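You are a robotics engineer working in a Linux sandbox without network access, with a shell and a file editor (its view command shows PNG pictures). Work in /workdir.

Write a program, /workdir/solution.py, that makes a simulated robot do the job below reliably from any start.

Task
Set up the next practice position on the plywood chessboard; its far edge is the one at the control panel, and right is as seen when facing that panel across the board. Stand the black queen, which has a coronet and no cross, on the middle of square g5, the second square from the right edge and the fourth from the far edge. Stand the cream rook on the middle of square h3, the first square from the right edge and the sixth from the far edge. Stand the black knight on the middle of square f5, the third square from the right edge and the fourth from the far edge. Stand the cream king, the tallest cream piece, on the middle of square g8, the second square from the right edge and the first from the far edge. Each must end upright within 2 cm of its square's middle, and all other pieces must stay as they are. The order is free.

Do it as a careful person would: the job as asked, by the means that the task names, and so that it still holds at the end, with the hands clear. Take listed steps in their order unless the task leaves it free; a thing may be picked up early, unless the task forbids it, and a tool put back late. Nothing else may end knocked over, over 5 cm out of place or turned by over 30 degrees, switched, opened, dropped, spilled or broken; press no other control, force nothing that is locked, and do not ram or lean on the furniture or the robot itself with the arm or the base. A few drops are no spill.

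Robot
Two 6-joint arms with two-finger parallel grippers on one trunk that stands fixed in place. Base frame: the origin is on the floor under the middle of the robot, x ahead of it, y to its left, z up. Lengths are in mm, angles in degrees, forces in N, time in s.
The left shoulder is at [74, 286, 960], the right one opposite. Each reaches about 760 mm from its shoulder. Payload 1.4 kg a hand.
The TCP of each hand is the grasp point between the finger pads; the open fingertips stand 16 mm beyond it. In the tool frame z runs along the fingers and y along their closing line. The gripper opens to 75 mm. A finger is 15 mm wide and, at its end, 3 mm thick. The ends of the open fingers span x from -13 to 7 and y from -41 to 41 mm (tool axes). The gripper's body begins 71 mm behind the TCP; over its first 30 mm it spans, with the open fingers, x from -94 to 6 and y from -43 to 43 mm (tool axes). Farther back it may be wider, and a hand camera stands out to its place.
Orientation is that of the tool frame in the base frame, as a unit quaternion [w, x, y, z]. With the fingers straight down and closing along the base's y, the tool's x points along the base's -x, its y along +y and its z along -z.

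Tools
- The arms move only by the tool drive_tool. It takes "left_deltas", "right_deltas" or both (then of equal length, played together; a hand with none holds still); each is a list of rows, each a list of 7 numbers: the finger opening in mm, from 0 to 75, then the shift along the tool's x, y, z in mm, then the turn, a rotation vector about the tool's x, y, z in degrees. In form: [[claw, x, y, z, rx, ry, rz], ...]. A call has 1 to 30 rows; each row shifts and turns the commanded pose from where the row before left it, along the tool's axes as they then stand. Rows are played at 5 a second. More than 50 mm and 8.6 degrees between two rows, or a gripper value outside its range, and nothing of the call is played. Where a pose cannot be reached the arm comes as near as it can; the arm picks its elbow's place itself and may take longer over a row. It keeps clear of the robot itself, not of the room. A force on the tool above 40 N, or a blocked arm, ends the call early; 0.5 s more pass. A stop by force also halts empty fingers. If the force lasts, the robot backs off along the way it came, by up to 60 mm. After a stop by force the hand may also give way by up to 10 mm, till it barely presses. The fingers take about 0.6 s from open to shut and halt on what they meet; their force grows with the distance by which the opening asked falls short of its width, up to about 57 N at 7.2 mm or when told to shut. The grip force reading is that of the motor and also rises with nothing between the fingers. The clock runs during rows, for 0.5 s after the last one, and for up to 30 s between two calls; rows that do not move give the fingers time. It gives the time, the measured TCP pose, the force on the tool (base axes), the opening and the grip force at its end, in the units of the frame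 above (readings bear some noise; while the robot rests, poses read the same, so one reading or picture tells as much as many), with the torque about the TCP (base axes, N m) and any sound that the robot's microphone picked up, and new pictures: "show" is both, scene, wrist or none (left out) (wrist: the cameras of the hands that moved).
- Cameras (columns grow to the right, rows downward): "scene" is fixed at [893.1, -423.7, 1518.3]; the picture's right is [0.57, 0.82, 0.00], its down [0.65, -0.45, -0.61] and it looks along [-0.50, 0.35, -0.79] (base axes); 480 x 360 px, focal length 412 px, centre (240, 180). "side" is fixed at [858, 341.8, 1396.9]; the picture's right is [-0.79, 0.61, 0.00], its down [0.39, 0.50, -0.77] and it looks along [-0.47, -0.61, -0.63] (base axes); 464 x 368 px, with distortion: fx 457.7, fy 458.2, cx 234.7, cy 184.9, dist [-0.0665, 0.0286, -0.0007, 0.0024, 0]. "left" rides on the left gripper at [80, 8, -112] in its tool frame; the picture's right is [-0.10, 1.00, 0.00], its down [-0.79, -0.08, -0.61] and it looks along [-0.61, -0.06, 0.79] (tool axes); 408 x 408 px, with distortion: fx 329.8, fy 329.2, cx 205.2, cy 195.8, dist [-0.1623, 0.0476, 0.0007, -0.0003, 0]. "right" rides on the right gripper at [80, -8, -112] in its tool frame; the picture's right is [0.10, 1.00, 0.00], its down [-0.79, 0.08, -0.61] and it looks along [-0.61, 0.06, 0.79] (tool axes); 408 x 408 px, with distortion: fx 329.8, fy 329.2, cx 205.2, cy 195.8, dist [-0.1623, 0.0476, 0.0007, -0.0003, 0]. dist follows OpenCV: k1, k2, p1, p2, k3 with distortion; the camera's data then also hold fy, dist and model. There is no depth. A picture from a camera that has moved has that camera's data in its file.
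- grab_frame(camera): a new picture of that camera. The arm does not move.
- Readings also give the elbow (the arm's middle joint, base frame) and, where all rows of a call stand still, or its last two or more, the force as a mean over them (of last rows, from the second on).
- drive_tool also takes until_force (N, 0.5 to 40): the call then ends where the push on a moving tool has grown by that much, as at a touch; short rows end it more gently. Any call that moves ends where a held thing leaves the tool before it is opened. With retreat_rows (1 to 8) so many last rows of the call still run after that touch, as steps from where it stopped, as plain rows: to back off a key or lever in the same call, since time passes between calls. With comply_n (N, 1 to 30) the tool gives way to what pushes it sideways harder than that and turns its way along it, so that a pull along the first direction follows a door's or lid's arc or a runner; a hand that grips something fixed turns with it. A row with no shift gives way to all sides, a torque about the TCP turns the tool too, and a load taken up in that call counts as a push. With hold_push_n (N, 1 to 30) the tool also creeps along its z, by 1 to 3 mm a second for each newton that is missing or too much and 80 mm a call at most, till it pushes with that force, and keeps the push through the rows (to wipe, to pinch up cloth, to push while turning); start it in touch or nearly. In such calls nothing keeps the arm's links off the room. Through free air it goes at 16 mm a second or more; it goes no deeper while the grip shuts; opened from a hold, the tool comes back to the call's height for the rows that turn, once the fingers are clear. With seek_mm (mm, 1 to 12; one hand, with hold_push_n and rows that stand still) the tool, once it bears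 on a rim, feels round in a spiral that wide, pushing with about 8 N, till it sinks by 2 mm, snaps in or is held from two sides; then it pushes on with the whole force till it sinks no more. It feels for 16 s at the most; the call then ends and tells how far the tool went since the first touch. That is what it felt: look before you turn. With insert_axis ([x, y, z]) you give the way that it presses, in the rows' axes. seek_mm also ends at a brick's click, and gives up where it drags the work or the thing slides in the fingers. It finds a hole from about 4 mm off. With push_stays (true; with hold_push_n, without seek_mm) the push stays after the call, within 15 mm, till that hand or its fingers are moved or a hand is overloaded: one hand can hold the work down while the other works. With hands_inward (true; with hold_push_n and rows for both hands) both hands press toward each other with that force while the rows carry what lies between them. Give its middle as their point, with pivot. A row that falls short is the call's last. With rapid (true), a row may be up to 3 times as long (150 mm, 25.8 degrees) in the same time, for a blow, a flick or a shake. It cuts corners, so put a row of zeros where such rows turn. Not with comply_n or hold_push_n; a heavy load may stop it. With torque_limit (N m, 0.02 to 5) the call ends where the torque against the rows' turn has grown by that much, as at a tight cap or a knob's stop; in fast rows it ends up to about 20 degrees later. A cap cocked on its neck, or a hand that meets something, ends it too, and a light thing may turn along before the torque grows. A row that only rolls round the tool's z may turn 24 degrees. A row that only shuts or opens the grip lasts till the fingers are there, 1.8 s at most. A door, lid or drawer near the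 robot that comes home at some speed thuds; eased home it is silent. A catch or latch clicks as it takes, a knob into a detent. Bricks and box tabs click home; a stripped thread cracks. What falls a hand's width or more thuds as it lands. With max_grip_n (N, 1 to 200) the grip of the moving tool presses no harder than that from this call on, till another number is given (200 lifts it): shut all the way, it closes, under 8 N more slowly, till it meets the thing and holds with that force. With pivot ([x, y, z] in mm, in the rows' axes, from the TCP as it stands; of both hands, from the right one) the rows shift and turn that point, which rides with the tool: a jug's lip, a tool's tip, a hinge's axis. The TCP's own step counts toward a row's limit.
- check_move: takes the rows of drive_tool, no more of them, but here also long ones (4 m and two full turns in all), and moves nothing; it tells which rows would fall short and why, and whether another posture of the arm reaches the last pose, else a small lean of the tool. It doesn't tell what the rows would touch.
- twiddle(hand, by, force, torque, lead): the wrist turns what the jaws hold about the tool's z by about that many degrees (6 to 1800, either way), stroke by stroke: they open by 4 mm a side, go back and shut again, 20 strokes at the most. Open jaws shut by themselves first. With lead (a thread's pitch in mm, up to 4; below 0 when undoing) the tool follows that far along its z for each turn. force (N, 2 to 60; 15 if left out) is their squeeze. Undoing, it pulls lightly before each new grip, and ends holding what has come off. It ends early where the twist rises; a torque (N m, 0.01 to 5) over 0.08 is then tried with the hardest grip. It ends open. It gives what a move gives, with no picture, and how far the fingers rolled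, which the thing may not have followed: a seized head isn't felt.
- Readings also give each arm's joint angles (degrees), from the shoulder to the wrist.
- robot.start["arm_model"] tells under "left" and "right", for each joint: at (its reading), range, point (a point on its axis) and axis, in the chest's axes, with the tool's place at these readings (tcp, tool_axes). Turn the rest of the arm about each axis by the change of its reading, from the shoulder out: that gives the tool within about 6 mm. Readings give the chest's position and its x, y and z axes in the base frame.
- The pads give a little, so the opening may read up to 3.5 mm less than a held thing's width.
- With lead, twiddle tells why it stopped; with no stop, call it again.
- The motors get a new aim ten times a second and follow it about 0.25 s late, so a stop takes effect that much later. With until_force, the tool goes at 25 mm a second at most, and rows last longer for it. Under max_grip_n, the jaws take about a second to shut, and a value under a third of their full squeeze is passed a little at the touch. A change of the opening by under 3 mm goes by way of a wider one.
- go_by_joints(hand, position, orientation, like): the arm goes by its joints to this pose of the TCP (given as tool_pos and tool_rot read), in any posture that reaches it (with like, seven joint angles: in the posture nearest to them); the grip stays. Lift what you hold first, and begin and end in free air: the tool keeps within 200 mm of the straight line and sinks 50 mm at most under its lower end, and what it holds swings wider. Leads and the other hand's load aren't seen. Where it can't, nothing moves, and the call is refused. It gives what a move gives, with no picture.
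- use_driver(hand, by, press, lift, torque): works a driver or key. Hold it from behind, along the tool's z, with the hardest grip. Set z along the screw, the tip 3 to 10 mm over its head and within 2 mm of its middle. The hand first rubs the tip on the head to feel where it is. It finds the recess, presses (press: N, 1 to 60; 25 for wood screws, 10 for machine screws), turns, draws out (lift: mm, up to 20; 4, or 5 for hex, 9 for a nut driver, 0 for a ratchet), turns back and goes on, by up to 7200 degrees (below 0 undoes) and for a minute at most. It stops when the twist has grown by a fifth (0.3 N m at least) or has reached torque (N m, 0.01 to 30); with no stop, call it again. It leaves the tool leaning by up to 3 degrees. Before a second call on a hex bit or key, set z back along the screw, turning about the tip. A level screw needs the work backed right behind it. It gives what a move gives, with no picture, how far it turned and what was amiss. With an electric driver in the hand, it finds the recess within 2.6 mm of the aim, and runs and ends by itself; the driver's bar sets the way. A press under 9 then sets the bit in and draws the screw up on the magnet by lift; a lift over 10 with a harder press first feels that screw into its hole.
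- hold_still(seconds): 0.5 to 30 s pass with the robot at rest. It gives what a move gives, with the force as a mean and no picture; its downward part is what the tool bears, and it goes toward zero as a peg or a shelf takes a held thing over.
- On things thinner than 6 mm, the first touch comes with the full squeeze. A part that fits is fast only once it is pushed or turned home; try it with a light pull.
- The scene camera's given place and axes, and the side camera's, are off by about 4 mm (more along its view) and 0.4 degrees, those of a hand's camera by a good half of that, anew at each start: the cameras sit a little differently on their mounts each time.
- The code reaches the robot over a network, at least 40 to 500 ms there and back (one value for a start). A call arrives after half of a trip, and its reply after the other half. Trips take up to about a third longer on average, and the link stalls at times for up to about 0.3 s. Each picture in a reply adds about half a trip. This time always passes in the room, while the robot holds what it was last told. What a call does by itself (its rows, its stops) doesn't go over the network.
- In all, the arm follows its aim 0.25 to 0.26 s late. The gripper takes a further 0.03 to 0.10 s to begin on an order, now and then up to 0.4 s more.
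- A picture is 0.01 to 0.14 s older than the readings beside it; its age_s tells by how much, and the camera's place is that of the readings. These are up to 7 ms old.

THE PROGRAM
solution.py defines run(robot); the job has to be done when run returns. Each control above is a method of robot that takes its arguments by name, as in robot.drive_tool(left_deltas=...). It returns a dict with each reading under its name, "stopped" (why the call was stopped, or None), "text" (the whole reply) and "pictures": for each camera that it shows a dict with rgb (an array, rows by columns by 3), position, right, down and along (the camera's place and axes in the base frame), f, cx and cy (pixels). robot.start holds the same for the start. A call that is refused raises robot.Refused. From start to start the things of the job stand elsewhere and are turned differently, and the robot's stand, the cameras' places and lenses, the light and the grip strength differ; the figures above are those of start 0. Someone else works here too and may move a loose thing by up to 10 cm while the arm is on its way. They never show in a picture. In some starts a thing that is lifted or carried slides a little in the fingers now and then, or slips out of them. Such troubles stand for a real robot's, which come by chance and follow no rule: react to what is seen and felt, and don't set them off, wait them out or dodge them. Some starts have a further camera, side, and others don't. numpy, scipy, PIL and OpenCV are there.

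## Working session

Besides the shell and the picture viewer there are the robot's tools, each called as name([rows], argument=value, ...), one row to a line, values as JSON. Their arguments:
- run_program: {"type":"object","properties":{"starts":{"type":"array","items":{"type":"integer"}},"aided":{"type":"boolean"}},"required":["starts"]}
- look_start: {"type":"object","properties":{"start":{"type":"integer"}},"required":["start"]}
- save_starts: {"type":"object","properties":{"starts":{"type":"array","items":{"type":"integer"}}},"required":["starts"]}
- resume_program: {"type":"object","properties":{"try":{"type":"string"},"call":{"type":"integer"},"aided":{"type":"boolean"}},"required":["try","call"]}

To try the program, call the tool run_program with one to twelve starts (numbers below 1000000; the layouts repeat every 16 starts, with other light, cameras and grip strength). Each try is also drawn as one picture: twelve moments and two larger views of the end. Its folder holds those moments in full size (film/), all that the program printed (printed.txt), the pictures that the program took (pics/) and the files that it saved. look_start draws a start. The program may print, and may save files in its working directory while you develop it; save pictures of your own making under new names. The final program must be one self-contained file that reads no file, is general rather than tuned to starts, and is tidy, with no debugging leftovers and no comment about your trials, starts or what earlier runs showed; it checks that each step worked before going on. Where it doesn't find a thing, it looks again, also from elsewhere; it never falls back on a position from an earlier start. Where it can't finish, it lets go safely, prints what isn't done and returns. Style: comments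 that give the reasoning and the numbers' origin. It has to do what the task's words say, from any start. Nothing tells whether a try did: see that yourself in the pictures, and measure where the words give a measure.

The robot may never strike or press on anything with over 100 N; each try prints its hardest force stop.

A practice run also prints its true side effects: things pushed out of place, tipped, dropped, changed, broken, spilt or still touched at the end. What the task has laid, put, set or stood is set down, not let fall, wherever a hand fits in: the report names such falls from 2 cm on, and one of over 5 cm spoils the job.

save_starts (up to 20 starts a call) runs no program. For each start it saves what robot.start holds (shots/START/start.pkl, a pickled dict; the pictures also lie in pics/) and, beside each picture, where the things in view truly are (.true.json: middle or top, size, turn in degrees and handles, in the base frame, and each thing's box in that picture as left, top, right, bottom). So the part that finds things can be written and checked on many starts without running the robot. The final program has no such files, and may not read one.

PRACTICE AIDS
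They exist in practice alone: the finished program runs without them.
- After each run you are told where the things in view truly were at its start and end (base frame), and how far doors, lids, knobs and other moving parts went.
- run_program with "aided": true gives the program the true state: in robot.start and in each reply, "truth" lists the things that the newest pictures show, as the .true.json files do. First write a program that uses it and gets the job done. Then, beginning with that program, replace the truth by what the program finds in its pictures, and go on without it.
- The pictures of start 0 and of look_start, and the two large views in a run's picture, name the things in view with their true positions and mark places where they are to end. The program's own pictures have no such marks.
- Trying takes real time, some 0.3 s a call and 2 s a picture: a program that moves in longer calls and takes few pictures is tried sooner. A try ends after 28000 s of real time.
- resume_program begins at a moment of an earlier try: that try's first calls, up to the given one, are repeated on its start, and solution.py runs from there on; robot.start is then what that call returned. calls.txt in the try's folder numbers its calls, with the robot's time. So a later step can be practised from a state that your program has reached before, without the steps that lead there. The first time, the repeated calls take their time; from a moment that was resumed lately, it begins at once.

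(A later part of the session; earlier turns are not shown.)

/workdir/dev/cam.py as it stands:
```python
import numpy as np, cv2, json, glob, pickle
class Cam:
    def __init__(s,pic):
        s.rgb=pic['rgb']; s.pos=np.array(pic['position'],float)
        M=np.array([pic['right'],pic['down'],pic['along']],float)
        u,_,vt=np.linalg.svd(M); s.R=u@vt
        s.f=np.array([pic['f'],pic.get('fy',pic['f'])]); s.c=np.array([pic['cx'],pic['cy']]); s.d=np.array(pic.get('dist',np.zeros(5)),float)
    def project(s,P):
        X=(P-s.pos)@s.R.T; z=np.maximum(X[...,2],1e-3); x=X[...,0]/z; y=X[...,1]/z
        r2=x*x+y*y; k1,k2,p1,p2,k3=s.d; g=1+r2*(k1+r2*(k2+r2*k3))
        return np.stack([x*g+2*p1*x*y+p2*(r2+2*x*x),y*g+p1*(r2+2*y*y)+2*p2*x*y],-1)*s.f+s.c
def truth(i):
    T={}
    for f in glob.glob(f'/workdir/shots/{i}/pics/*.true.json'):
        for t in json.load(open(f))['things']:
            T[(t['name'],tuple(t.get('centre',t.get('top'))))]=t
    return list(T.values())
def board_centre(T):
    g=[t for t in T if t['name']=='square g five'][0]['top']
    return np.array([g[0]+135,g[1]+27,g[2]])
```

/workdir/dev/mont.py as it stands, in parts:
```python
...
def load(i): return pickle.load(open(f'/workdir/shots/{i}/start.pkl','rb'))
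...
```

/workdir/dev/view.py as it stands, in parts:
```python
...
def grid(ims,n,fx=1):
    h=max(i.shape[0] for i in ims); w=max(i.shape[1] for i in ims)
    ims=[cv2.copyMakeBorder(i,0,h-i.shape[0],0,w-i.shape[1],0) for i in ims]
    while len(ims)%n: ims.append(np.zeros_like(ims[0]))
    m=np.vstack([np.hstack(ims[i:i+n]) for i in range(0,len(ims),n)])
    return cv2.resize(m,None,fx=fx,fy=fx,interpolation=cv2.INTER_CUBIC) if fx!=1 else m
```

run_program(starts=[2,5,23], aided=true)

```text
start 2: the program ran to its end; ended at 46 s after 18 calls; force stops 0; side effects: none; picture: runs/004_start2/film.png
truly, at the start (base frame, mm): black queen middle [720.0, -172.0, 829.0], turned 171.0 degrees; square g five top [615.0, -177.0, 791.0], turned 180.0 degrees; white rook middle [560.0, -330.0, 818.0], turned -68.0 degrees; square h three top [561.0, -69.0, 791.0], turned 180.0 degrees; black knight middle [623.0, -43.0, 820.0], turned 134.0 degrees; square f five top [669.0, -177.0, 791.0], turned 180.0 degrees; white king middle [720.0, -318.0, 834.0], turned -93.0 degrees; square g eight top [615.0, -339.0, 791.0], turned 180.0 degrees; ring pull middle [425.0, -348.0, 869.0], turned to -0.0 degrees (shut 0.0, open 80.0); open soda can middle [422.0, -340.0, 810.0], turned -156.0 degrees; white knight middle [561.0, 41.0, 820.0], turned 142.0 degrees; black pawn middle [563.0, -15.0, 813.0], turned -130.0 degrees; board power switch middle [612.0, -480.0, 972.0], turned to 11.0 degrees (shut -11.0, open 11.0); white pawn middle [616.0, -288.0, 813.0], turned -50.0 degrees; scrap of masking tape middle [506.0, -495.0, 797.0], turned 180.0 degrees; black pawn middle [618.0, -128.0, 813.0], turned 180.0 degrees
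truly, at the end (base frame, mm): black queen middle [720.0, -172.0, 829.0], turned 171.0 degrees; square g five top [615.0, -177.0, 791.0], turned 180.0 degrees; white rook middle [560.0, -330.0, 818.0], turned -68.0 degrees; square h three top [561.0, -69.0, 791.0], turned 180.0 degrees; black knight middle [623.0, -43.0, 820.0], turned 134.0 degrees; square f five top [669.0, -177.0, 791.0], turned 180.0 degrees; white king middle [720.0, -318.0, 834.0], turned -93.0 degrees; square g eight top [615.0, -339.0, 791.0], turned 180.0 degrees; ring pull middle [425.0, -348.0, 869.0], turned to -0.0 degrees (shut 0.0, open 80.0); open soda can middle [422.0, -340.0, 810.0], turned -156.0 degrees; white pawn middle [616.0, -288.0, 813.0], turned -50.0 degrees; black pawn middle [618.0, -128.0, 813.0], turned 180.0 degrees; white pawn middle [670.0, -283.0, 813.0], turned -170.0 degrees; board power switch middle [612.0, -480.0, 972.0], turned to 11.0 degrees (shut -11.0, open 11.0); white bishop middle [669.0, -341.0, 824.0], turned 70.0 degrees; scrap of masking tape middle [506.0, -495.0, 797.0], turned 180.0 degrees
truly, parts that move: ring pull turns from 0 (shut) to 80 (open) degrees: -0 at the start, -0 to -0 on the way, -0 at the end; board power switch turns from -11 (shut) to 11 (open) degrees: 11 at the start, 11 to 11 on the way, 11 at the end; mode dial turns from 0 (shut) to 110 (open) degrees: 0 at the start, 0 to 0 on the way, 0 at the end
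6.0] w 75.0 None
   ik [16.4 34.4  0.  68.9 71.1 98.3 55.9]
t 15.2 cmd [ 600. -220.  950.] err [-2.  -2.   7.1] [-0.1 -0.2 -0.8] F [-3.7, -0.9, -0.8] q [8.2, 42.5, 0.0, 55.0, 49.3, 89.4, -1.0] w 75.0 None
   ik [ 8.3 43.2  0.  55.3 48.5 89.  -1.5]
t 19.1 cmd [ 620. -220.  950.] err [  2.1   1.1 -11.8] [-0.3  1.   0.7] F [3.2, 1.2, -1.3] q [2.6, 40.0, 0.0, 68.9, 36.4, 85.5, 73.3] w 75.0 None
   ik [ 2.6 38.2  0.  69.9 36.2 85.6 74. ]
t 22.7 cmd [ 600. -220.  950.] err [ 1.4 -2.8  8. ] [ 0.8 -0.9 -0.6] F [5.3, 1.3, 1.0] q [7.8, 42.5, 0.0, 55.0, 48.4, 88.6, -1.0] w 75.0 None
   ik [ 8.3 43.3  0.  55.3 48.5 89.  -1.5]
t 26.5 cmd [ 620. -250.  950.] err [-1.5  1.  -7.3] [-0.4  0.8 -0.1] F [5.9, 1.9, 0.9] q [9.7, 36.4, 0.0, 74.0, 34.5, 90.1, -80.4] w 75.0 None
   ik [  9.4  35.8   0.   73.8  34.4  89.7 -80.5]
t 30.0 cmd [ 600. -250.  950.] err [ 1.   0.6 10.5] [-0.5 -1.3  0.6] F [-7.5, -0.2, -2.5] q [5.0, 41.2, 0.0, 56.9, 47.8, 87.5, -5.0] w 75.0 None
   ik [ 4.8 42.2  0.  57.  47.9 87.2 -4.4]
t 31.8 cmd [ 545. -330.  900.] err [-2.1  2.  -5.7] [ 0.6  0.1 -0.7] F [6.2, 0.1, 1.5] q [-3.8, 41.0, 0.0, 68.3, 51.2, 86.7, -7.4] w 45.1 None
   ik [-3.8 41.2  0.  66.6 52.4 87.  -8.3]
t 34.2 cmd [ 675. -313.  935.] err [-3.3 -2.8  3.3] [-0.1  0.5  0.6] F [-5.6, -0.4, 0.2] q [-1.8, 44.8, 0.0, 63.5, 22.1, 88.3, -1.6] w 45.1 None
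   ik [-1.4 45.4  0.  63.4 21.2 88.9 -0.9]
t 35.7 cmd [ 705. -313.  915.] err [3.  1.7 4.2] [ 0.1 -0.9  0.4] F [-9.0, -1.2, -0.9] q [-1.3, 55.4, 0.0, 49.5, 24.2, 88.7, -1.0] w 45.1 None
   ik [-1.3 55.4  0.  50.  24.7 89.  -0.9]
t 37.9 cmd [ 675. -182.  925.] err [  2.5  -1.1 -15.1] [-0.3  1.9 -0.5] F [9.4, 1.1, -1.3] q [10.5, 46.4, 0.0, 70.7, 7.8, 89.1, -0.5] w 45.1 None
   ik [10.6 43.9  0.  73.1  6.  88.8 -0.8]
t 39.2 cmd [ 705. -176.  910.] err [ 0.2 -0.9 21.4] [ 0.6 -2.2 -0.3] F [-6.0, -1.2, 0.1] q [10.6, 50.3, 0.0, 61.7, 8.7, 89.0, -0.5] w 45.1 None
   ik [10.7 52.9  0.  60.4  9.7 88.9 -0.7]
t 41.6 cmd [588. -58. 915.] err [ -2.3   5.6 -16.1] [-0.3  1.2  0.5] F [9.9, 5.3, 0.8] q [25.1, 42.9, 0.0, 72.3, 21.1, 89.6, -0.1] w 45.1 None
   ik [24.6 41.1  0.  72.5 21.4 89.7 -0.3]
t 42.9 cmd [613. -48. 895.] err [ 1.1 -1.7 13.9] [ 0.4 -0.8 -0.3] F [-7.3, -2.8, -0.7] q [24.2, 47.8, 0.0, 62.8, 23.6, 89.6, -0.3] w 45.1 None
   ik [24.4 49.1  0.  63.2 22.8 89.6 -0.4]
t 46.1 cmd [ 440. -250.  975.] err [  2.   -1.6 -12. ] [-0.5  1.7 -0. ] F [0.6, 0.7, -2.1] q [7.5, 29.8, 0.0, 70.0, 74.0, 89.9, -2.6] w 75.0 None
   ik [ 7.6 27.6  0.  70.4 73.9 89.7 -2.4]

start 5: the program ran to its end; ended at 49 s after 18 calls; force stops 0; side effects: none; picture: runs/004_start5/film.png
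truly, at the start (base frame, mm): black queen middle [732.0, -159.0, 829.0], turned 129.0 degrees; square g five top [615.0, -127.0, 791.0], turned 180.0 degrees; white rook middle [567.0, -300.0, 818.0], turned 178.0 degrees; square h three top [561.0, -19.0, 791.0], turned 180.0 degrees; black knight middle [617.0, -6.0, 820.0], turned -101.0 degrees; square f five top [669.0, -127.0, 791.0], turned 180.0 degrees; white king middle [720.0, -260.0, 834.0], turned 86.0 degrees; square g eight top [615.0, -289.0, 791.0], turned 180.0 degrees; ring pull middle [425.0, -298.0, 869.0], turned to -0.0 degrees (shut 0.0, open 80.0); open soda can middle [422.0, -290.0, 810.0], turned -156.0 degrees; scrap of masking tape middle [506.0, -445.0, 797.0], turned 180.0 degrees; white knight middle [561.0, 91.0, 820.0], turned 142.0 degrees; black pawn middle [563.0, 35.0, 813.0], turned -130.0 degrees; board power switch middle [612.0, -430.0, 972.0], turned to 11.0 degrees (shut -11.0, open 11.0); white pawn middle [616.0, -238.0, 813.0], turned -50.0 degrees; black pawn middle [618.0, -78.0, 813.0], turned 180.0 degrees
truly, at the end (base frame, mm): black queen middle [732.0, -159.0, 829.0], turned 129.0 degrees; square g five top [615.0, -127.0, 791.0], turned 180.0 degrees; white rook middle [567.0, -300.0, 818.0], turned 178.0 degrees; square h three top [561.0, -19.0, 791.0], turned 180.0 degrees; black knight middle [617.0, -6.0, 820.0], turned -101.0 degrees; square f five top [669.0, -127.0, 791.0], turned 180.0 degrees; white king middle [720.0, -260.0, 834.0], turned 86.0 degrees; square g eight top [615.0, -289.0, 791.0], turned 180.0 degrees; ring pull middle [425.0, -298.0, 869.0], turned to -0.0 degrees (shut 0.0, open 80.0); open soda can middle [422.0, -290.0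, 810.0], turned -156.0 degrees; white pawn middle [616.0, -238.0, 813.0], turned -50.0 degrees; black pawn middle [618.0, -78.0, 813.0], turned 180.0 degrees; white pawn middle [670.0, -233.0, 813.0], turned -170.0 degrees; board power switch middle [612.0, -430.0, 972.0], turned to 11.0 degrees (shut -11.0, open 11.0); white bishop middle [669.0, -291.0, 824.0], turned 70.0 degrees; white pawn middle [667.0, -74.0, 813.0], turned 20.0 degrees
truly, parts that move: ring pull turns from 0 (shut) to 80 (open) degrees: -0 at the start, -0 to -0 on the way, -0 at the end; board power switch turns from -11 (shut) to 11 (open) degrees: 11 at the start, 11 to 11 on the way, 11 at the end; mode dial turns from 0 (shut) to 110 (open) degrees: 0 at the start, 0 to 0 on the way, 0 at the end
 75.1, 99.4, 62.4] w 75.0 None
   ik [22.6 39.4  0.  60.7 75.3 98.9 62.2]
t 16.0 cmd [ 600. -170.  950.] err [-3.6 -3.7 -0.8] [-0.6  0.7 -0.9] F [-6.6, -0.6, -0.9] q [13.8, 46.3, 0.0, 49.8, 51.9, 92.9, 3.9] w 75.0 None
   ik [13.9 46.6  0.  49.3 51.1 92.1  3.3]
t 20.1 cmd [ 620. -170.  950.] err [  2.2   1.5 -10.8] [-0.2  0.9  0.6] F [5.2, 0.9, 0.1] q [8.5, 41.1, 0.0, 66.8, 36.9, 88.8, 78.3] w 75.0 None
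   ik [ 8.5 39.4  0.  67.8 36.8 89.1 78.8]
t 23.8 cmd [ 600. -170.  950.] err [ 1.4 -2.   9.3] [ 1.2 -1.2 -0.2] F [5.2, 1.5, 1.2] q [13.4, 45.1, 0.0, 50.5, 50.0, 91.4, 3.6] w 75.0 None
   ik [13.9 46.7  0.  49.3 51.1 92.1  3.3]
t 27.8 cmd [ 620. -200.  950.] err [ -0.9   0.2 -10. ] [-0.8  1.2 -0. ] F [5.9, 1.9, 1.2] q [15.6, 39.6, 0.0, 69.1, 36.7, 93.7, -75.7] w 75.0 None
   ik [ 15.3  38.6   0.   69.2  36.4  93.1 -75.7]
t 31.5 cmd [ 600. -200.  950.] err [0.6 1.8 7.5] [-0.5 -1.3  0.5] F [-10.2, -2.3, -3.4] q [10.9, 43.3, 0.0, 53.9, 48.6, 90.8, 0.0] w 75.0 None
   ik [10.6 44.4  0.  53.3 49.4 90.3  0.4]
t 33.7 cmd [ 552. -300.  900.] err [ 0.1 -1.4 -0.5] [ 0.4 -0.3 -0.9] F [3.0, 0.1, 0.8] q [-0.5, 42.5, 0.0, 64.6, 52.8, 87.9, -4.3] w 45.1 None
   ik [-0.1 42.9  0.  63.8 53.4 88.2 -4.9]
t 36.3 cmd [ 675. -255.  935.] err [-4.1  0.7  2.3] [0.  0.7 0.8] F [0.2, -0.5, 0.2] q [5.0, 45.4, 0.0, 62.5, 23.0, 93.2, 2.7] w 45.1 None
   ik [ 5.  46.   0.  62.3 21.8 93.8  3.2]
t 38.0 cmd [ 705. -255.  915.] err [3.2 1.4 3.1] [-0.  -0.8  0.1] F [-0.5, -0.6, 0.4] q [4.9, 56.1, 0.0, 48.4, 24.7, 93.8, 3.0] w 45.1 None
   ik [ 4.7 56.1  0.  48.6 25.4 93.6  3. ]
t 40.0 cmd [ 687. -169.  925.] err [  1.2  -0.7 -12. ] [ 0.3  1.3 -1. ] F [7.0, 2.1, 0.0] q [11.7, 49.3, 0.0, 65.3, 9.8, 90.3, 0.8] w 45.1 None
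   ik [11.8 47.6  0.  66.5  8.9 89.8 -0.1]
t 41.5 cmd [ 717. -163.  910.] err [ 0.  -0.5 17.3] [ 0.3 -1.8  0.1] F [-8.2, -1.7, -0.4] q [11.7, 55.2, 0.0, 53.5, 12.5, 89.7, -0.3] w 45.1 None
   ik [11.7 57.5  0.  51.8 13.7 89.8 -0.2]
t 44.3 cmd [582. -21. 915.] err [ -2.9  -0.6 -19.2] [-0.9  1.8  0.9] F [2.2, 0.8, -0.9] q [28.6, 45.7, 0.0, 67.9, 23.5, 91.8, 1.9] w 45.1 None
   ik [28.7 44.   0.  67.4 23.6 92.6  2.6]
t 45.7 cmd [607. -11. 895.] err [-0.2  1.1 16. ] [ 0.7 -1.6  0. ] F [-5.4, -3.7, 0.5] q [28.4, 50.3, 0.0, 58.1, 25.0, 92.4, 2.3] w 45.1 None
   ik [28.3 52.4  0.  57.1 25.5 92.3  2.3]
t 48.9 cmd [ 440. -200.  975.] err [ 2.4  1.6 -8.8] [-0.5  1.1 -0.3] F [5.7, 1.5, 1.5] q [14.8, 32.0, 0.0, 65.8, 75.4, 91.0, 4.9] w 75.0 None
   ik [14.5 30.2  0.  66.5 75.3 90.6  4.5]

start 23: the program ran to its end; ended at 47 s after 18 calls; force stops 0; side effects: none; picture: runs/004_start23/film.png
truly, at the start (base frame, mm): black queen middle [708.0, -208.0, 829.0], turned 114.0 degrees; square g five top [615.0, -177.0, 791.0], turned 180.0 degrees; white rook middle [567.0, -325.0, 818.0], turned -19.0 degrees; square h three top [561.0, -69.0, 791.0], turned 180.0 degrees; black knight middle [609.0, -84.0, 820.0], turned -83.0 degrees; square f five top [669.0, -177.0, 791.0], turned 180.0 degrees; white king middle [721.0, -343.0, 834.0], turned -172.0 degrees; square g eight top [615.0, -339.0, 791.0], turned 180.0 degrees; ring pull middle [425.0, -348.0, 869.0], turned to -0.0 degrees (shut 0.0, open 80.0); open soda can middle [422.0, -340.0, 810.0], turned -156.0 degrees; white knight middle [561.0, 41.0, 820.0], turned 142.0 degrees; black pawn middle [563.0, -15.0, 813.0], turned -130.0 degrees; scrap of masking tape middle [506.0, -495.0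, 797.0], turned 180.0 degrees; white pawn middle [616.0, -288.0, 813.0], turned -50.0 degrees; board power switch middle [612.0, -480.0, 972.0], turned to 11.0 degrees (shut -11.0, open 11.0); black pawn middle [618.0, -128.0, 813.0], turned 180.0 degrees
truly, at the end (base frame, mm): black queen middle [708.0, -208.0, 829.0], turned 114.0 degrees; square g five top [615.0, -177.0, 791.0], turned 180.0 degrees; white rook middle [567.0, -325.0, 818.0], turned -19.0 degrees; square h three top [561.0, -69.0, 791.0], turned 180.0 degrees; black knight middle [609.0, -84.0, 820.0], turned -83.0 degrees; square f five top [669.0, -177.0, 791.0], turned 180.0 degrees; white king middle [721.0, -343.0, 834.0], turned -172.0 degrees; square g eight top [615.0, -339.0, 791.0], turned 180.0 degrees; ring pull middle [425.0, -348.0, 869.0], turned to -0.0 degrees (shut 0.0, open 80.0); open soda can middle [422.0, -340.0, 810.0], turned -156.0 degrees; white pawn middle [616.0, -288.0, 813.0], turned -50.0 degrees; black pawn middle [618.0, -128.0, 813.0], turned 180.0 degrees; white pawn middle [670.0, -283.0, 813.0], turned -170.0 degrees; board power switch middle [612.0, -480.0, 972.0], turned to 11.0 degrees (shut -11.0, open 11.0); white bishop middle [669.0, -341.0, 824.0], turned 70.0 degrees; white pawn middle [667.0, -124.0, 813.0], turned 20.0 degrees
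truly, parts that move: ring pull turns from 0 (shut) to 80 (open) degrees: -0 at the start, -0 to -0 on the way, -0 at the end; board power switch turns from -11 (shut) to 11 (open) degrees: 11 at the start, 11 to 11 on the way, 11 at the end; mode dial turns from 0 (shut) to 110 (open) degrees: 0 at the start, 0 to 0 on the way, 0 at the end; piece button slides from 0 (shut) to 3 (open) mm: -0 at the start, -0 to -0 on the way, -0 at the end; scan button slides from 0 (shut) to 3 (open) mm: -0 at the start, -0 to -0 on the way, -0 at the end
8.3, 56.2] w 75.0 None
   ik [16.4 34.4  0.  68.8 71.2 98.3 56. ]
t 15.4 cmd [ 600. -220.  950.] err [-4.1 -4.1 11.3] [-0.3 -0.4 -0.9] F [-6.4, 0.0, -2.7] q [8.1, 41.7, 0.0, 55.3, 49.6, 89.7, -1.0] w 75.0 None
   ik [ 8.3 43.3  0.  55.2 48.6 89.1 -1.5]
t 19.4 cmd [ 620. -220.  950.] err [ 2.9  1.4 -9.2] [-0.2  0.6  0.8] F [6.0, 0.8, 0.3] q [2.7, 39.9, 0.0, 68.5, 36.5, 85.4, 73.2] w 75.0 None
   ik [ 2.6 38.2  0.  69.7 36.3 85.6 74. ]
t 23.0 cmd [ 600. -220.  950.] err [ 0.7 -1.5  6.6] [ 0.8 -0.7 -0.8] F [-10.8, -1.9, -4.1] q [7.9, 42.3, 0.0, 55.6, 48.1, 88.7, -0.7] w 75.0 None
   ik [ 8.3 43.3  0.  55.1 48.6 89.1 -1.5]
t 26.9 cmd [ 620. -250.  950.] err [ 0.2  0.9 -7.3] [-0.7  0.9  0. ] F [4.3, 1.5, -1.2] q [9.7, 36.8, 0.0, 73.3, 34.8, 90.2, -80.6] w 75.0 None
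   ik [  9.5  35.8   0.   73.7  34.5  89.7 -80.5]
t 30.4 cmd [ 600. -250.  950.] err [ 0.3  1.2 10.3] [-0.3 -1.5  0.9] F [2.6, 0.1, 1.0] q [5.0, 40.8, 0.0, 57.6, 47.3, 87.2, -5.3] w 75.0 None
   ik [ 4.8 42.2  0.  56.9 48.  87.2 -4.4]
t 32.3 cmd [ 552. -325.  900.] err [0.3 1.1 2.6] [ 0.4 -0.8 -0.5] F [-2.0, -0.2, 1.3] q [-3.2, 42.1, 0.0, 64.6, 52.6, 87.0, -7.1] w 45.0 None
   ik [-3.1 43.1  0.  63.3 53.8 87.2 -7.7]
t 34.6 cmd [ 676. -338.  935.] err [-4.3  0.2 -7.8] [-0.3  1.8  0.5] F [-7.4, 1.3, 0.9] q [-4.2, 46.7, 0.0, 61.7, 23.6, 86.7, -3.4] w 45.0 None
   ik [-4.2 46.1  0.  62.1 21.9 86.8 -2.7]
t 36.1 cmd [ 706. -338.  915.] err [ 3.2 -1.8  3.5] [ 0.  -0.7  0. ] F [-8.1, 0.9, -0.5] q [-4.1, 56.6, 0.0, 47.2, 25.6, 86.8, -2.6] w 45.0 None
   ik [-3.9 56.3  0.  48.3 25.6 87.  -2.5]
t 38.4 cmd [ 663. -218.  925.] err [ -1.1  -1.2 -13.9] [ 0.2  1.4 -0.3] F [5.1, -0.2, -1.4] q [6.6, 41.1, 0.0, 80.2, 3.1, 85.6, -2.5] w 45.0 None
   ik [ 6.8 39.9  0.  79.9  3.3 85.6 -2.9]
t 40.0 cmd [ 693. -212.  910.] err [ 1.1 -1.1 16.5] [ 0.5 -1.9 -0.1] F [-6.8, -1.0, 0.0] q [6.9, 46.4, 0.0, 69.6, 5.2, 85.7, -2.5] w 45.0 None
   ik [ 7.  48.1  0.  68.9  6.  85.8 -2.7]
t 42.5 cmd [574. -99. 915.] err [  1.1   2.4 -14.2] [-0.2  0.8  0.4] F [4.8, 1.0, -0.3] q [20.8, 36.2, 0.0, 83.5, 16.2, 86.7, -3.2] w 45.0 None
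   ik [20.7 34.4  0.  83.6 17.1 87.  -3.1]
t 43.8 cmd [599. -89. 895.] err [-0.7 -0.8 13.5] [ 0.3 -1.   0.1] F [-4.8, -1.4, 0.1] q [20.7, 39.9, 0.0, 76.4, 17.7, 86.9, -3.2] w 45.0 None
   ik [20.8 41.7  0.  76.  17.4 87.  -3. ]
t 46.7 cmd [ 440. -250.  975.] err [-0.7  2.8 -8.6] [-0.1  1.8 -0.2] F [-0.1, 1.5, -1.6] q [8.0, 29.4, 0.0, 69.8, 74.6, 89.6, -1.8] w 75.0 None
   ik [ 7.7 27.7  0.  70.3 74.  89.7 -2.3]
```

```bash
cd /workdir; for s in 2 5 23; do echo == $s; python3 dev/t1.py runs/004_start$s | head -17 | sed 's/  */ /g' | cut -c1-170 | awk 'NR%2==1'; done
```

```text
== 2
[ 301.2 -253.5 1033.7] rot [ 0.1 -0.2 3.1] tcp [-0.9 1.3 1. ] toolrot [-0.1 -0.2 -3.1] tooltcp [ 0.9 1.3 -1. ] score 23 alt 16 rms 0.35
[ 501. -320.9 934.5] rot [-0.2 -0. 3.2] tcp [-1.1 1.8 0. ] toolrot [-0.3 -0. -3.2] tooltcp [ 1.1 1.8 -0.2] score 40 alt 28 rms 0.23
[ 474.7 -148. 929.7] rot [-0.8 -0. 3.2] tcp [-1.3 0.4 -0.7] toolrot [-0.1 0.1 -3.3] tooltcp [1.3 0.7 0.4] score 47 alt 32 rms 0.21
[ 598. -222. 957.1] rot [-1.5 -0. 3. ] tcp [-1.9 2.1 -1.2] toolrot [-0.4 0.2 -3.4] tooltcp [1.9 2.4 0.2] score 47 alt 31 rms 0.45
[ 618.5 -249. 942.7] rot [-1.7 0.3 2.9] tcp [-0. 2.3 -0.9] toolrot [-0.6 -0.2 -3.3] tooltcp [-2.2 0.6 0.9] score 62 alt 40 rms 0.17
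[ 671.7 -315.8 938.3] rot [-2. 0.3 2.3] tcp [-1.2 -0.1 -1.8] toolrot [-0.4 0.3 -3. ] tooltcp [ 2.1 -0.1 0.2] score 18 alt 12 rms 0.21
[ 677.5 -183.1 909.9] rot [-2.5 0. 2.2] tcp [-1. 1. -3.8] toolrot [-0.4 0.5 -3.3] tooltcp [3.6 1.1 1.5] score 23 alt 7 rms 0.22
[585.7 -52.4 898.9] rot [-2.3 -0.5 2.6] tcp [-0.5 0.2 -4.6] toolrot [-0.2 0.6 -3.4] tooltcp [3.4 0.4 3.1] score 26 alt 17 rms 0.22
[ 442. -251.6 963. ] rot [-0.1 -0. 3.3] tcp [-1.4 2.1 0.1] toolrot [-0.2 0. -3.3] tooltcp [ 1. 2.3 -0.3] score 38 alt 25 rms 0.30
== 5
[ 296.2 -258.8 1005.7] rot [ 1.6 -2.1 1.1] tcp [ 0.5 3.1 -2. ] toolrot [-1.5 -2.1 -1.2] tooltcp [-0.5 3. 2.1] score 15 alt 11 rms 0.30
[ 502.5 -266.7 936.4] rot [ 1.3 -1.8 1.6] tcp [ 1.4 1.4 -0. ] toolrot [-1.5 -1.9 -1.3] tooltcp [-1.4 1.4 0.3] score 36 alt 24 rms 0.21
[476.6 -99.6 943. ] rot [ 1.5 -1.2 1.6] tcp [0.7 2.7 0.9] toolrot [-1.7 -1.4 -1.2] tooltcp [-1.4 2.5 -0.5] score 44 alt 31 rms 0.24
[ 596.4 -173.7 949.2] rot [ 0.7 -1.5 1.9] tcp [0.5 2. 3.1] toolrot [-1.4 -1.6 -1.4] tooltcp [-2.3 1.8 -2.2] score 43 alt 28 rms 0.32
[ 619.1 -199.8 940. ] rot [ 0.7 -1.2 1.8] tcp [-1.2 2.9 2.2] toolrot [ 1.1 -1.6 -1.3] tooltcp [-3.1 -0.1 -2.2] score 57 alt 38 rms 0.18
[ 670.9 -254.3 937.3] rot [-0.2 -1.5 1.7] tcp [-0.3 -2.5 5. ] toolrot [-1.2 -1.5 -1.3] tooltcp [-3.6 -2.5 -3.5] score 16 alt 9 rms 0.20
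[ 688.2 -169.7 913. ] rot [-0.3 -1.6 1.7] tcp [-1. -1.1 5.2] toolrot [-1.1 -1.5 -1.5] tooltcp [-3.7 -0.8 -3.9] score 16 alt 10 rms 0.33
[579.1 -21.6 895.8] rot [ 0.5 -1.4 1.9] tcp [-0.2 1.5 3.4] toolrot [-1.2 -1.5 -1.5] tooltcp [-2.6 1.4 -2.2] score 27 alt 7 rms 0.18
[ 442.4 -198.4 966.2] rot [ 1.6 -1.5 1.5] tcp [ 1. 3.2 -0.4] toolrot [-1.5 -1.8 -1.3] tooltcp [-1.4 3. 0.6] score 36 alt 25 rms 0.26
== 23
[ 297.8 -257.7 1006.1] rot [-0.7 -1.7 -3.3] tcp [-0.8 1.6 2.3] toolrot [ 0.7 -1.7 3.3] tooltcp [ 0.8 1.6 -2.3] score 16 alt 11 rms 0.19
[ 502.1 -320.8 937.7] rot [-0.1 -1.3 -3.2] tcp [-1.3 3.2 2.8] toolrot [ 0.7 -1.3 3.1] tooltcp [ 0.8 3.2 -3. ] score 33 alt 23 rms 0.25
[ 475.2 -149. 932.4] rot [ 0.4 -1.1 -3.4] tcp [-2.8 2.6 2.9] toolrot [ 0.7 -1.2 3.3] tooltcp [ 1.4 3.1 -3.3] score 39 alt 25 rms 0.30
[ 595.9 -224.1 961.3] rot [ 1.4 -0.9 -3. ] tcp [-4.3 4.4 4. ] toolrot [ 0.7 -1.1 3.2] tooltcp [ 0.7 4.9 -5.3] score 42 alt 28 rms 0.25
[ 620.2 -249.1 942.7] rot [ 1.7 -0.9 -3. ] tcp [-7.2 -0.6 2.7] toolrot [1.3 0.3 3.3] tooltcp [ 0.2 4.4 -6.3] score 56 alt 36 rms 0.18
[ 671.7 -337.8 927.2] rot [ 2.2 -0.9 -2.6] tcp [-4. 4.4 3.4] toolrot [ 0.5 -0.9 3.3] tooltcp [ 0. 4.4 -5.2] score 15 alt 9 rms 0.20
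[ 661.9 -219.2 911.1] rot [ 2.6 -0.3 -2.5] tcp [-5.8 1.1 3.5] toolrot [ 0.7 -0.9 3.4] tooltcp [ 0.2 2.3 -6.4] score 19 alt 14 rms 0.24
[575.1 -96.6 900.8] rot [ 1.9 -0.1 -2.9] tcp [-6. 1.2 3.8] toolrot [ 0.8 -0.9 3.2] tooltcp [ 0.9 3.7 -6.1] score 26 alt 10 rms 0.16
[ 439.3 -247.2 966.4] rot [-0.2 -1.3 -3.2] tcp [-1.9 3.7 2.4] toolrot [ 0.7 -1.3 3.1] tooltcp [ 1. 4. -2.5] score 38 alt 28 rms 0.18
```

```bash
cd /workdir; cat > dev/t2.py <<'E'
import sys; sys.path.insert(0,'dev')
from reg0 import *; from view import grid
keep=pickle.load(open('runs/003_start0/reg.pkl','rb'))
def side(c,p,S=5):
    d=np.array([*p,791.])-c.pos; d[2]=0; d/=np.linalg.norm(d); l=np.array([d[1],-d[0],0])
    a,z=np.meshgrid(np.arange(-25,25,1/S),np.arange(95,-12,-1/S))
    P=np.array([*p,791.])+a[...,None]*l+z[...,None]*np.array([0,0,1.])
    uv=c.project(P).astype(np.float32); im=cv2.remap(c.rgb,uv[...,0],uv[...,1],cv2.INTER_CUBIC)[:,:,::-1]
    im=(255*(im/255.)**0.6).astype(np.uint8).copy()
    for zz in range(0,91,10):
        cv2.line(im,(0,(95-zz)*S),(12,(95-zz)*S),(0,0,255),1); cv2.putText(im,str(zz),(13,(95-zz)*S+4),0,0.35,(0,0,255))
        for aa in (-10,0,10): cv2.circle(im,((25+aa)*S,(95-zz)*S),1,(0,0,255),-1)
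    e=np.degrees(np.arctan2(c.pos[2]-830,np.hypot(*(c.pos[:2]-p)))); cv2.putText(im,'el%d'%e,(190,15),0,0.45,(255,0,0))
    return im
out=[]
for p,idx in [((699,-145),[8,9]),((720,-287),[7]),((585,-301),[1,9]),((638,-22),[8,4]),((618,-78),[4]),((777,-287),[12]),((777,-131),[14,8]),((884,87),[14]),((723,86),[14]),((561,91),[4])]:
    for i in idx: out.append(side(keep[i][1],np.array(p,float)))
cv2.imwrite('v/a.png',grid(out,7))
E
python3 dev/t2.py
```

```text
(no output)
```

View /workdir/v/a.png

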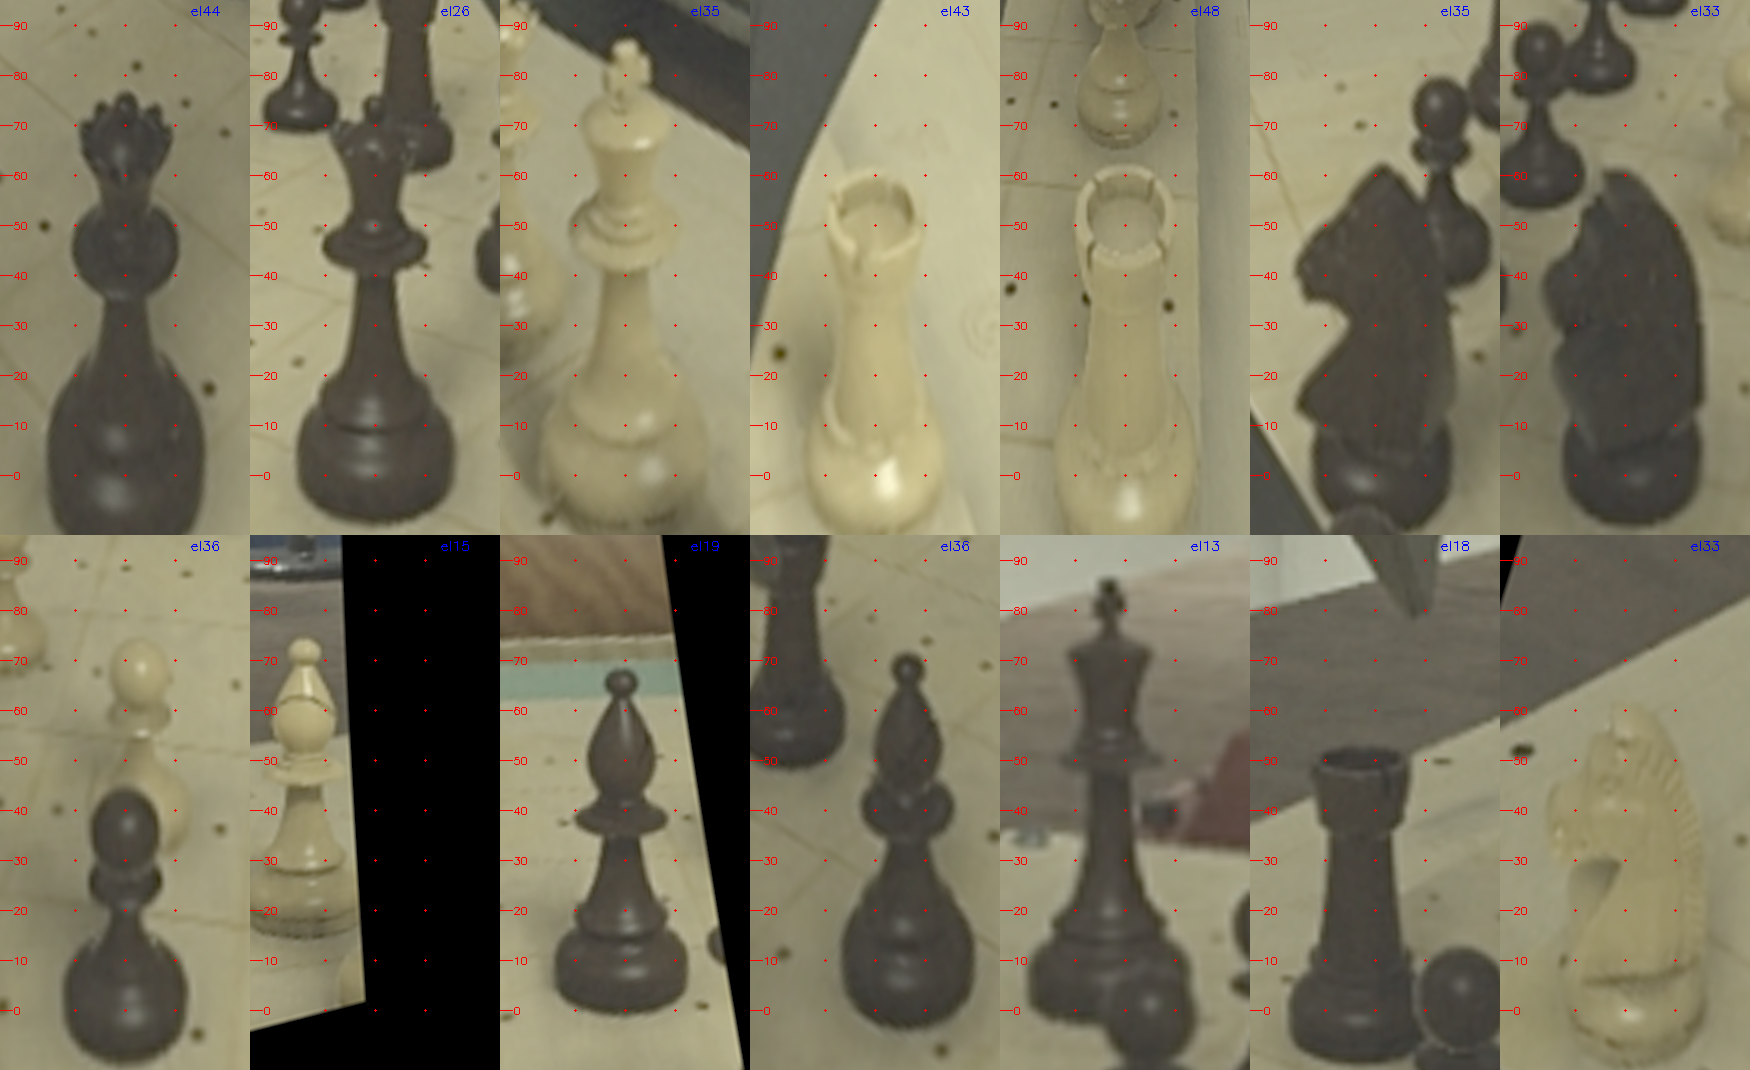

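```bash
cd /workdir; python3 - <<'E'
import sys; sys.path.insert(0,'dev')
from reg0 import *; from view import grid
st,log=pickle.load(open('runs/002_start0/log.pkl','rb'))
L=[o for o in log if 'right' in o.get('pictures',{})]
out=[]
for o in (L[0],L[6],L[1]):
    im=o['pictures']['right']['rgb'][120:380,:,::-1]
    im=(255*np.clip(im/150.,0,1)**0.7).astype(np.uint8)
    im=cv2.resize(im,None,fx=2,fy=2,interpolation=cv2.INTER_CUBIC)
    for u in range(0,408,50):
        for v in range(150,380,50): cv2.drawMarker(im,(2*u,2*(v-120)),(0,0,255),cv2.MARKER_CROSS,5)
    out.append(im); print(o['right_width'])
cv2.imwrite('v/a.png',grid(out,2))
E
```

```text
75.0
39.6
0.0
```

View /workdir/v/a.png

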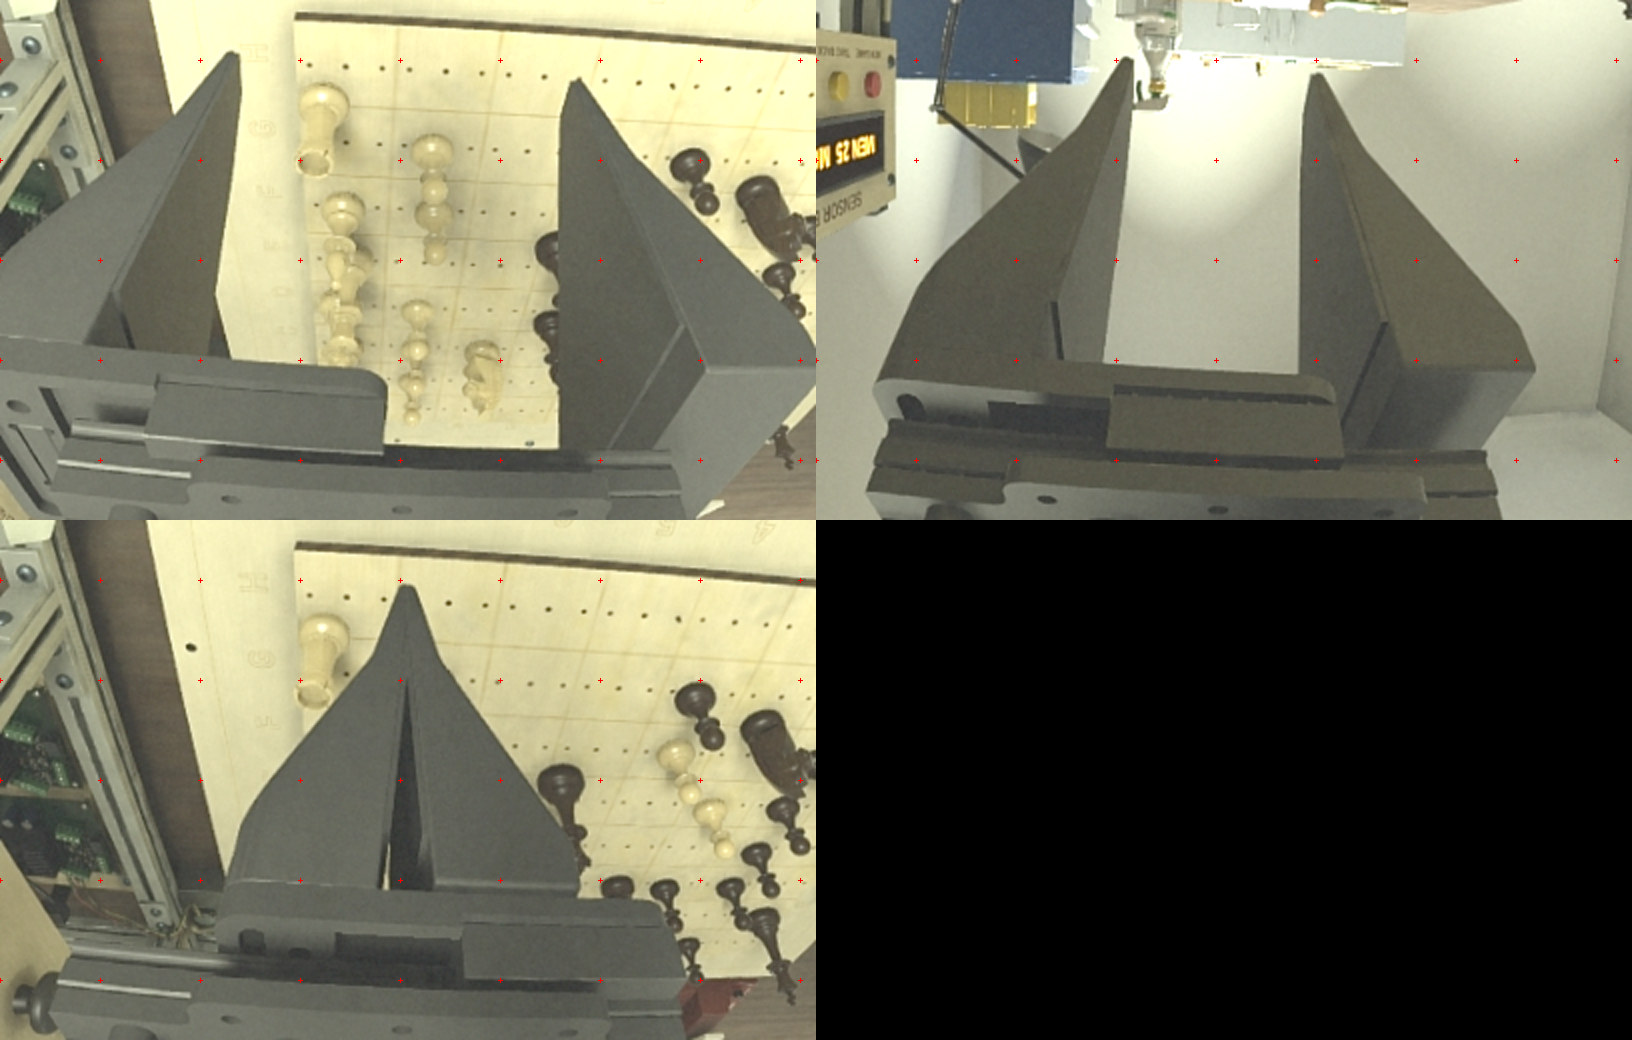

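```bash
cd /workdir; python3 - <<'E'
import sys; sys.path.insert(0,'dev')
from reg0 import *
np.set_printoptions(precision=1,suppress=True)
st,log=pickle.load(open('runs/002_start0/log.pkl','rb'))
o=log[1]; cam=Cam(o['pictures']['right']); q=o['right_tool_rot']; R=Rot.from_quat([*q[1:],q[0]]).as_matrix(); p=np.array(o['right_tool_pos'])
cam.pos=(cam.pos-p)@R; cam.R=cam.R@R; print(cam.pos,cam.R.round(3).tolist())
def px(x,y,k): return np.array([(x-(816 if k==1 else 0))/2-0.25,(y-(520 if k==2 else 0))/2+120-0.25])
W=[75,39.6,0]
pts={'tipR':(1,[(576,80,0),(1317,74,1),(410,585,2)]),'tipL':(-1,[(235,53,0),(1127,58,1),(404,585,2)]),
'kneeR':(1,[(638,158,0),(1366,148,1),(442,660,2)]),'kneeL':(-1,[(178,118,0),(1081,131,1),(372,656,2)]),
'outR':(1,[(806,330,0),(1520,325,1),(570,833,2)]),'outR2':(1,[(1535,368,1),(579,888,2)]),'innerR':(1,[(708,368,0),(1400,371,1),(437,886,2)]),
'padR':(1,[(686,324,0),(1386,322,1)]),'padL':(-1,[(116,293,0),(1054,300,1)]),'outL':(-1,[(915,292,1),(240,826,2)]),'outL0':(-1,[(935,262,1),(262,793,2)]),
'rackL':(-1,[(386,385,0),(1334,395,1),(663,920,2)]),'rackLb':(-1,[(383,454,0),(1341,467,1),(686,983,2)]),'carL':(-1,[(875,385,1),(217,928,2)]),'padfarL':(-1,[(241,92,0),(1133,100,1)]),'padfarR':(1,[(562,118,0),(1303,118,1)])}
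for n,(s,obs) in pts.items():
    r=least_squares(lambda X:np.concatenate([cam.project(X+[0,s*W[k]/2,0])-px(x,y,k) for x,y,k in obs]),[0,0,-20.])
    print(n,r.x,np.abs(r.fun).max().round(1))
E
```

```text
[  78.9   -8.3 -111.3] [[0.099, 0.995, -0.0], [-0.787, 0.078, -0.612], [-0.609, 0.061, 0.791]]
tipR [ 6.1 -1.1 14.3] 0.7
tipL [ 5.1 -2.7 15.7] 1.2
kneeR [  8.1   4.5 -15.2] 0.8
kneeL [ 3.6 -8.5 -9.6] 1.5
outR [  8.1  21.1 -54.4] 2.7
outR2 [  8.8  20.5 -62.8] 0.8
innerR [  6.9   2.2 -61.9] 2.1
padR [  6.8   1.7 -53.7] 0.6
padL [  3.8  -5.7 -51.7] 1.0
outL [  6.3 -24.5 -54.3] 0.3
outL0 [ 10.2 -21.7 -51.7] 0.3
rackL [  4.2  33.3 -64.3] 1.5
rackLb [  5.2  33.  -74.4] 2.1
carL [  6.  -24.5 -69.4] 1.7
padfarL [-6.  -1.8 16.2] 0.5
padfarR [-4.9 -2.1 13.8] 1.6
```

save_starts(starts=[16,17,18,19,20,21,22,23,24,25,26,27,28,29,30,31,32,33,34,35])

```text
shots/16: start.pkl, pics/000_scene.true.json, pics/000_right.true.json, pics/000_left.true.json, pics/000_side.true.json
shots/17: start.pkl, pics/000_scene.true.json, pics/000_right.true.json, pics/000_left.true.json, pics/000_side.true.json
shots/18: start.pkl, pics/000_scene.true.json, pics/000_right.true.json, pics/000_left.true.json, pics/000_side.true.json
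shots/19: start.pkl, pics/000_scene.true.json, pics/000_right.true.json, pics/000_left.true.json, pics/000_side.true.json
shots/20: start.pkl, pics/000_scene.true.json, pics/000_right.true.json, pics/000_left.true.json, pics/000_side.true.json
shots/21: start.pkl, pics/000_scene.true.json, pics/000_right.true.json, pics/000_left.true.json, pics/000_side.true.json
shots/22: start.pkl, pics/000_scene.true.json, pics/000_right.true.json, pics/000_left.true.json, pics/000_side.true.json
shots/23: start.pkl, pics/000_scene.true.json, pics/000_right.true.json, pics/000_left.true.json, pics/000_side.true.json
shots/24: start.pkl, pics/000_scene.true.json, pics/000_right.true.json, pics/000_left.true.json, pics/000_side.true.json
shots/25: start.pkl, pics/000_scene.true.json, pics/000_right.true.json, pics/000_left.true.json, pics/000_side.true.json
shots/26: start.pkl, pics/000_scene.true.json, pics/000_right.true.json, pics/000_left.true.json, pics/000_side.true.json
shots/27: start.pkl, pics/000_scene.true.json, pics/000_right.true.json, pics/000_left.true.json, pics/000_side.true.json
shots/28: start.pkl, pics/000_scene.true.json, pics/000_right.true.json, pics/000_left.true.json, pics/000_side.true.json
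shots/29: start.pkl, pics/000_scene.true.json, pics/000_right.true.json, pics/000_left.true.json, pics/000_side.true.json
shots/30: start.pkl, pics/000_scene.true.json, pics/000_right.true.json, pics/000_left.true.json, pics/000_side.true.json
shots/31: start.pkl, pics/000_scene.true.json, pics/000_right.true.json, pics/000_left.true.json, pics/000_side.true.json
shots/32: start.pkl, pics/000_scene.true.json, pics/000_right.true.json, pics/000_left.true.json, pics/000_side.true.json
shots/33: start.pkl, pics/000_scene.true.json, pics/000_right.true.json, pics/000_left.true.json, pics/000_side.true.json
shots/34: start.pkl, pics/000_scene.true.json, pics/000_right.true.json, pics/000_left.true.json, pics/000_side.true.json
shots/35: start.pkl, pics/000_scene.true.json, pics/000_right.true.json, pics/000_left.true.json, pics/000_side.true.json
```

save_starts(starts=[36,37,38,39,40,41,42,43,44,45,46,47,48,49,50,51,52,53,54,55])

```text
shots/36: start.pkl, pics/000_scene.true.json, pics/000_right.true.json, pics/000_left.true.json, pics/000_side.true.json
shots/37: start.pkl, pics/000_scene.true.json, pics/000_right.true.json, pics/000_left.true.json, pics/000_side.true.json
shots/38: start.pkl, pics/000_scene.true.json, pics/000_right.true.json, pics/000_left.true.json, pics/000_side.true.json
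shots/39: start.pkl, pics/000_scene.true.json, pics/000_right.true.json, pics/000_left.true.json, pics/000_side.true.json
shots/40: start.pkl, pics/000_scene.true.json, pics/000_right.true.json, pics/000_left.true.json, pics/000_side.true.json
shots/41: start.pkl, pics/000_scene.true.json, pics/000_right.true.json, pics/000_left.true.json, pics/000_side.true.json
shots/42: start.pkl, pics/000_scene.true.json, pics/000_right.true.json, pics/000_left.true.json, pics/000_side.true.json
shots/43: start.pkl, pics/000_scene.true.json, pics/000_right.true.json, pics/000_left.true.json, pics/000_side.true.json
shots/44: start.pkl, pics/000_scene.true.json, pics/000_right.true.json, pics/000_left.true.json, pics/000_side.true.json
shots/45: start.pkl, pics/000_scene.true.json, pics/000_right.true.json, pics/000_left.true.json, pics/000_side.true.json
shots/46: start.pkl, pics/000_scene.true.json, pics/000_right.true.json, pics/000_left.true.json, pics/000_side.true.json
shots/47: start.pkl, pics/000_scene.true.json, pics/000_right.true.json, pics/000_left.true.json, pics/000_side.true.json
shots/48: start.pkl, pics/000_scene.true.json, pics/000_right.true.json, pics/000_left.true.json, pics/000_side.true.json
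shots/49: start.pkl, pics/000_scene.true.json, pics/000_right.true.json, pics/000_left.true.json, pics/000_side.true.json
shots/50: start.pkl, pics/000_scene.true.json, pics/000_right.true.json, pics/000_left.true.json, pics/000_side.true.json
shots/51: start.pkl, pics/000_scene.true.json, pics/000_right.true.json, pics/000_left.true.json, pics/000_side.true.json
shots/52: start.pkl, pics/000_scene.true.json, pics/000_right.true.json, pics/000_left.true.json, pics/000_side.true.json
shots/53: start.pkl, pics/000_scene.true.json, pics/000_right.true.json, pics/000_left.true.json, pics/000_side.true.json
shots/54: start.pkl, pics/000_scene.true.json, pics/000_right.true.json, pics/000_left.true.json, pics/000_side.true.json
shots/55: start.pkl, pics/000_scene.true.json, pics/000_right.true.json, pics/000_left.true.json, pics/000_side.true.json
```

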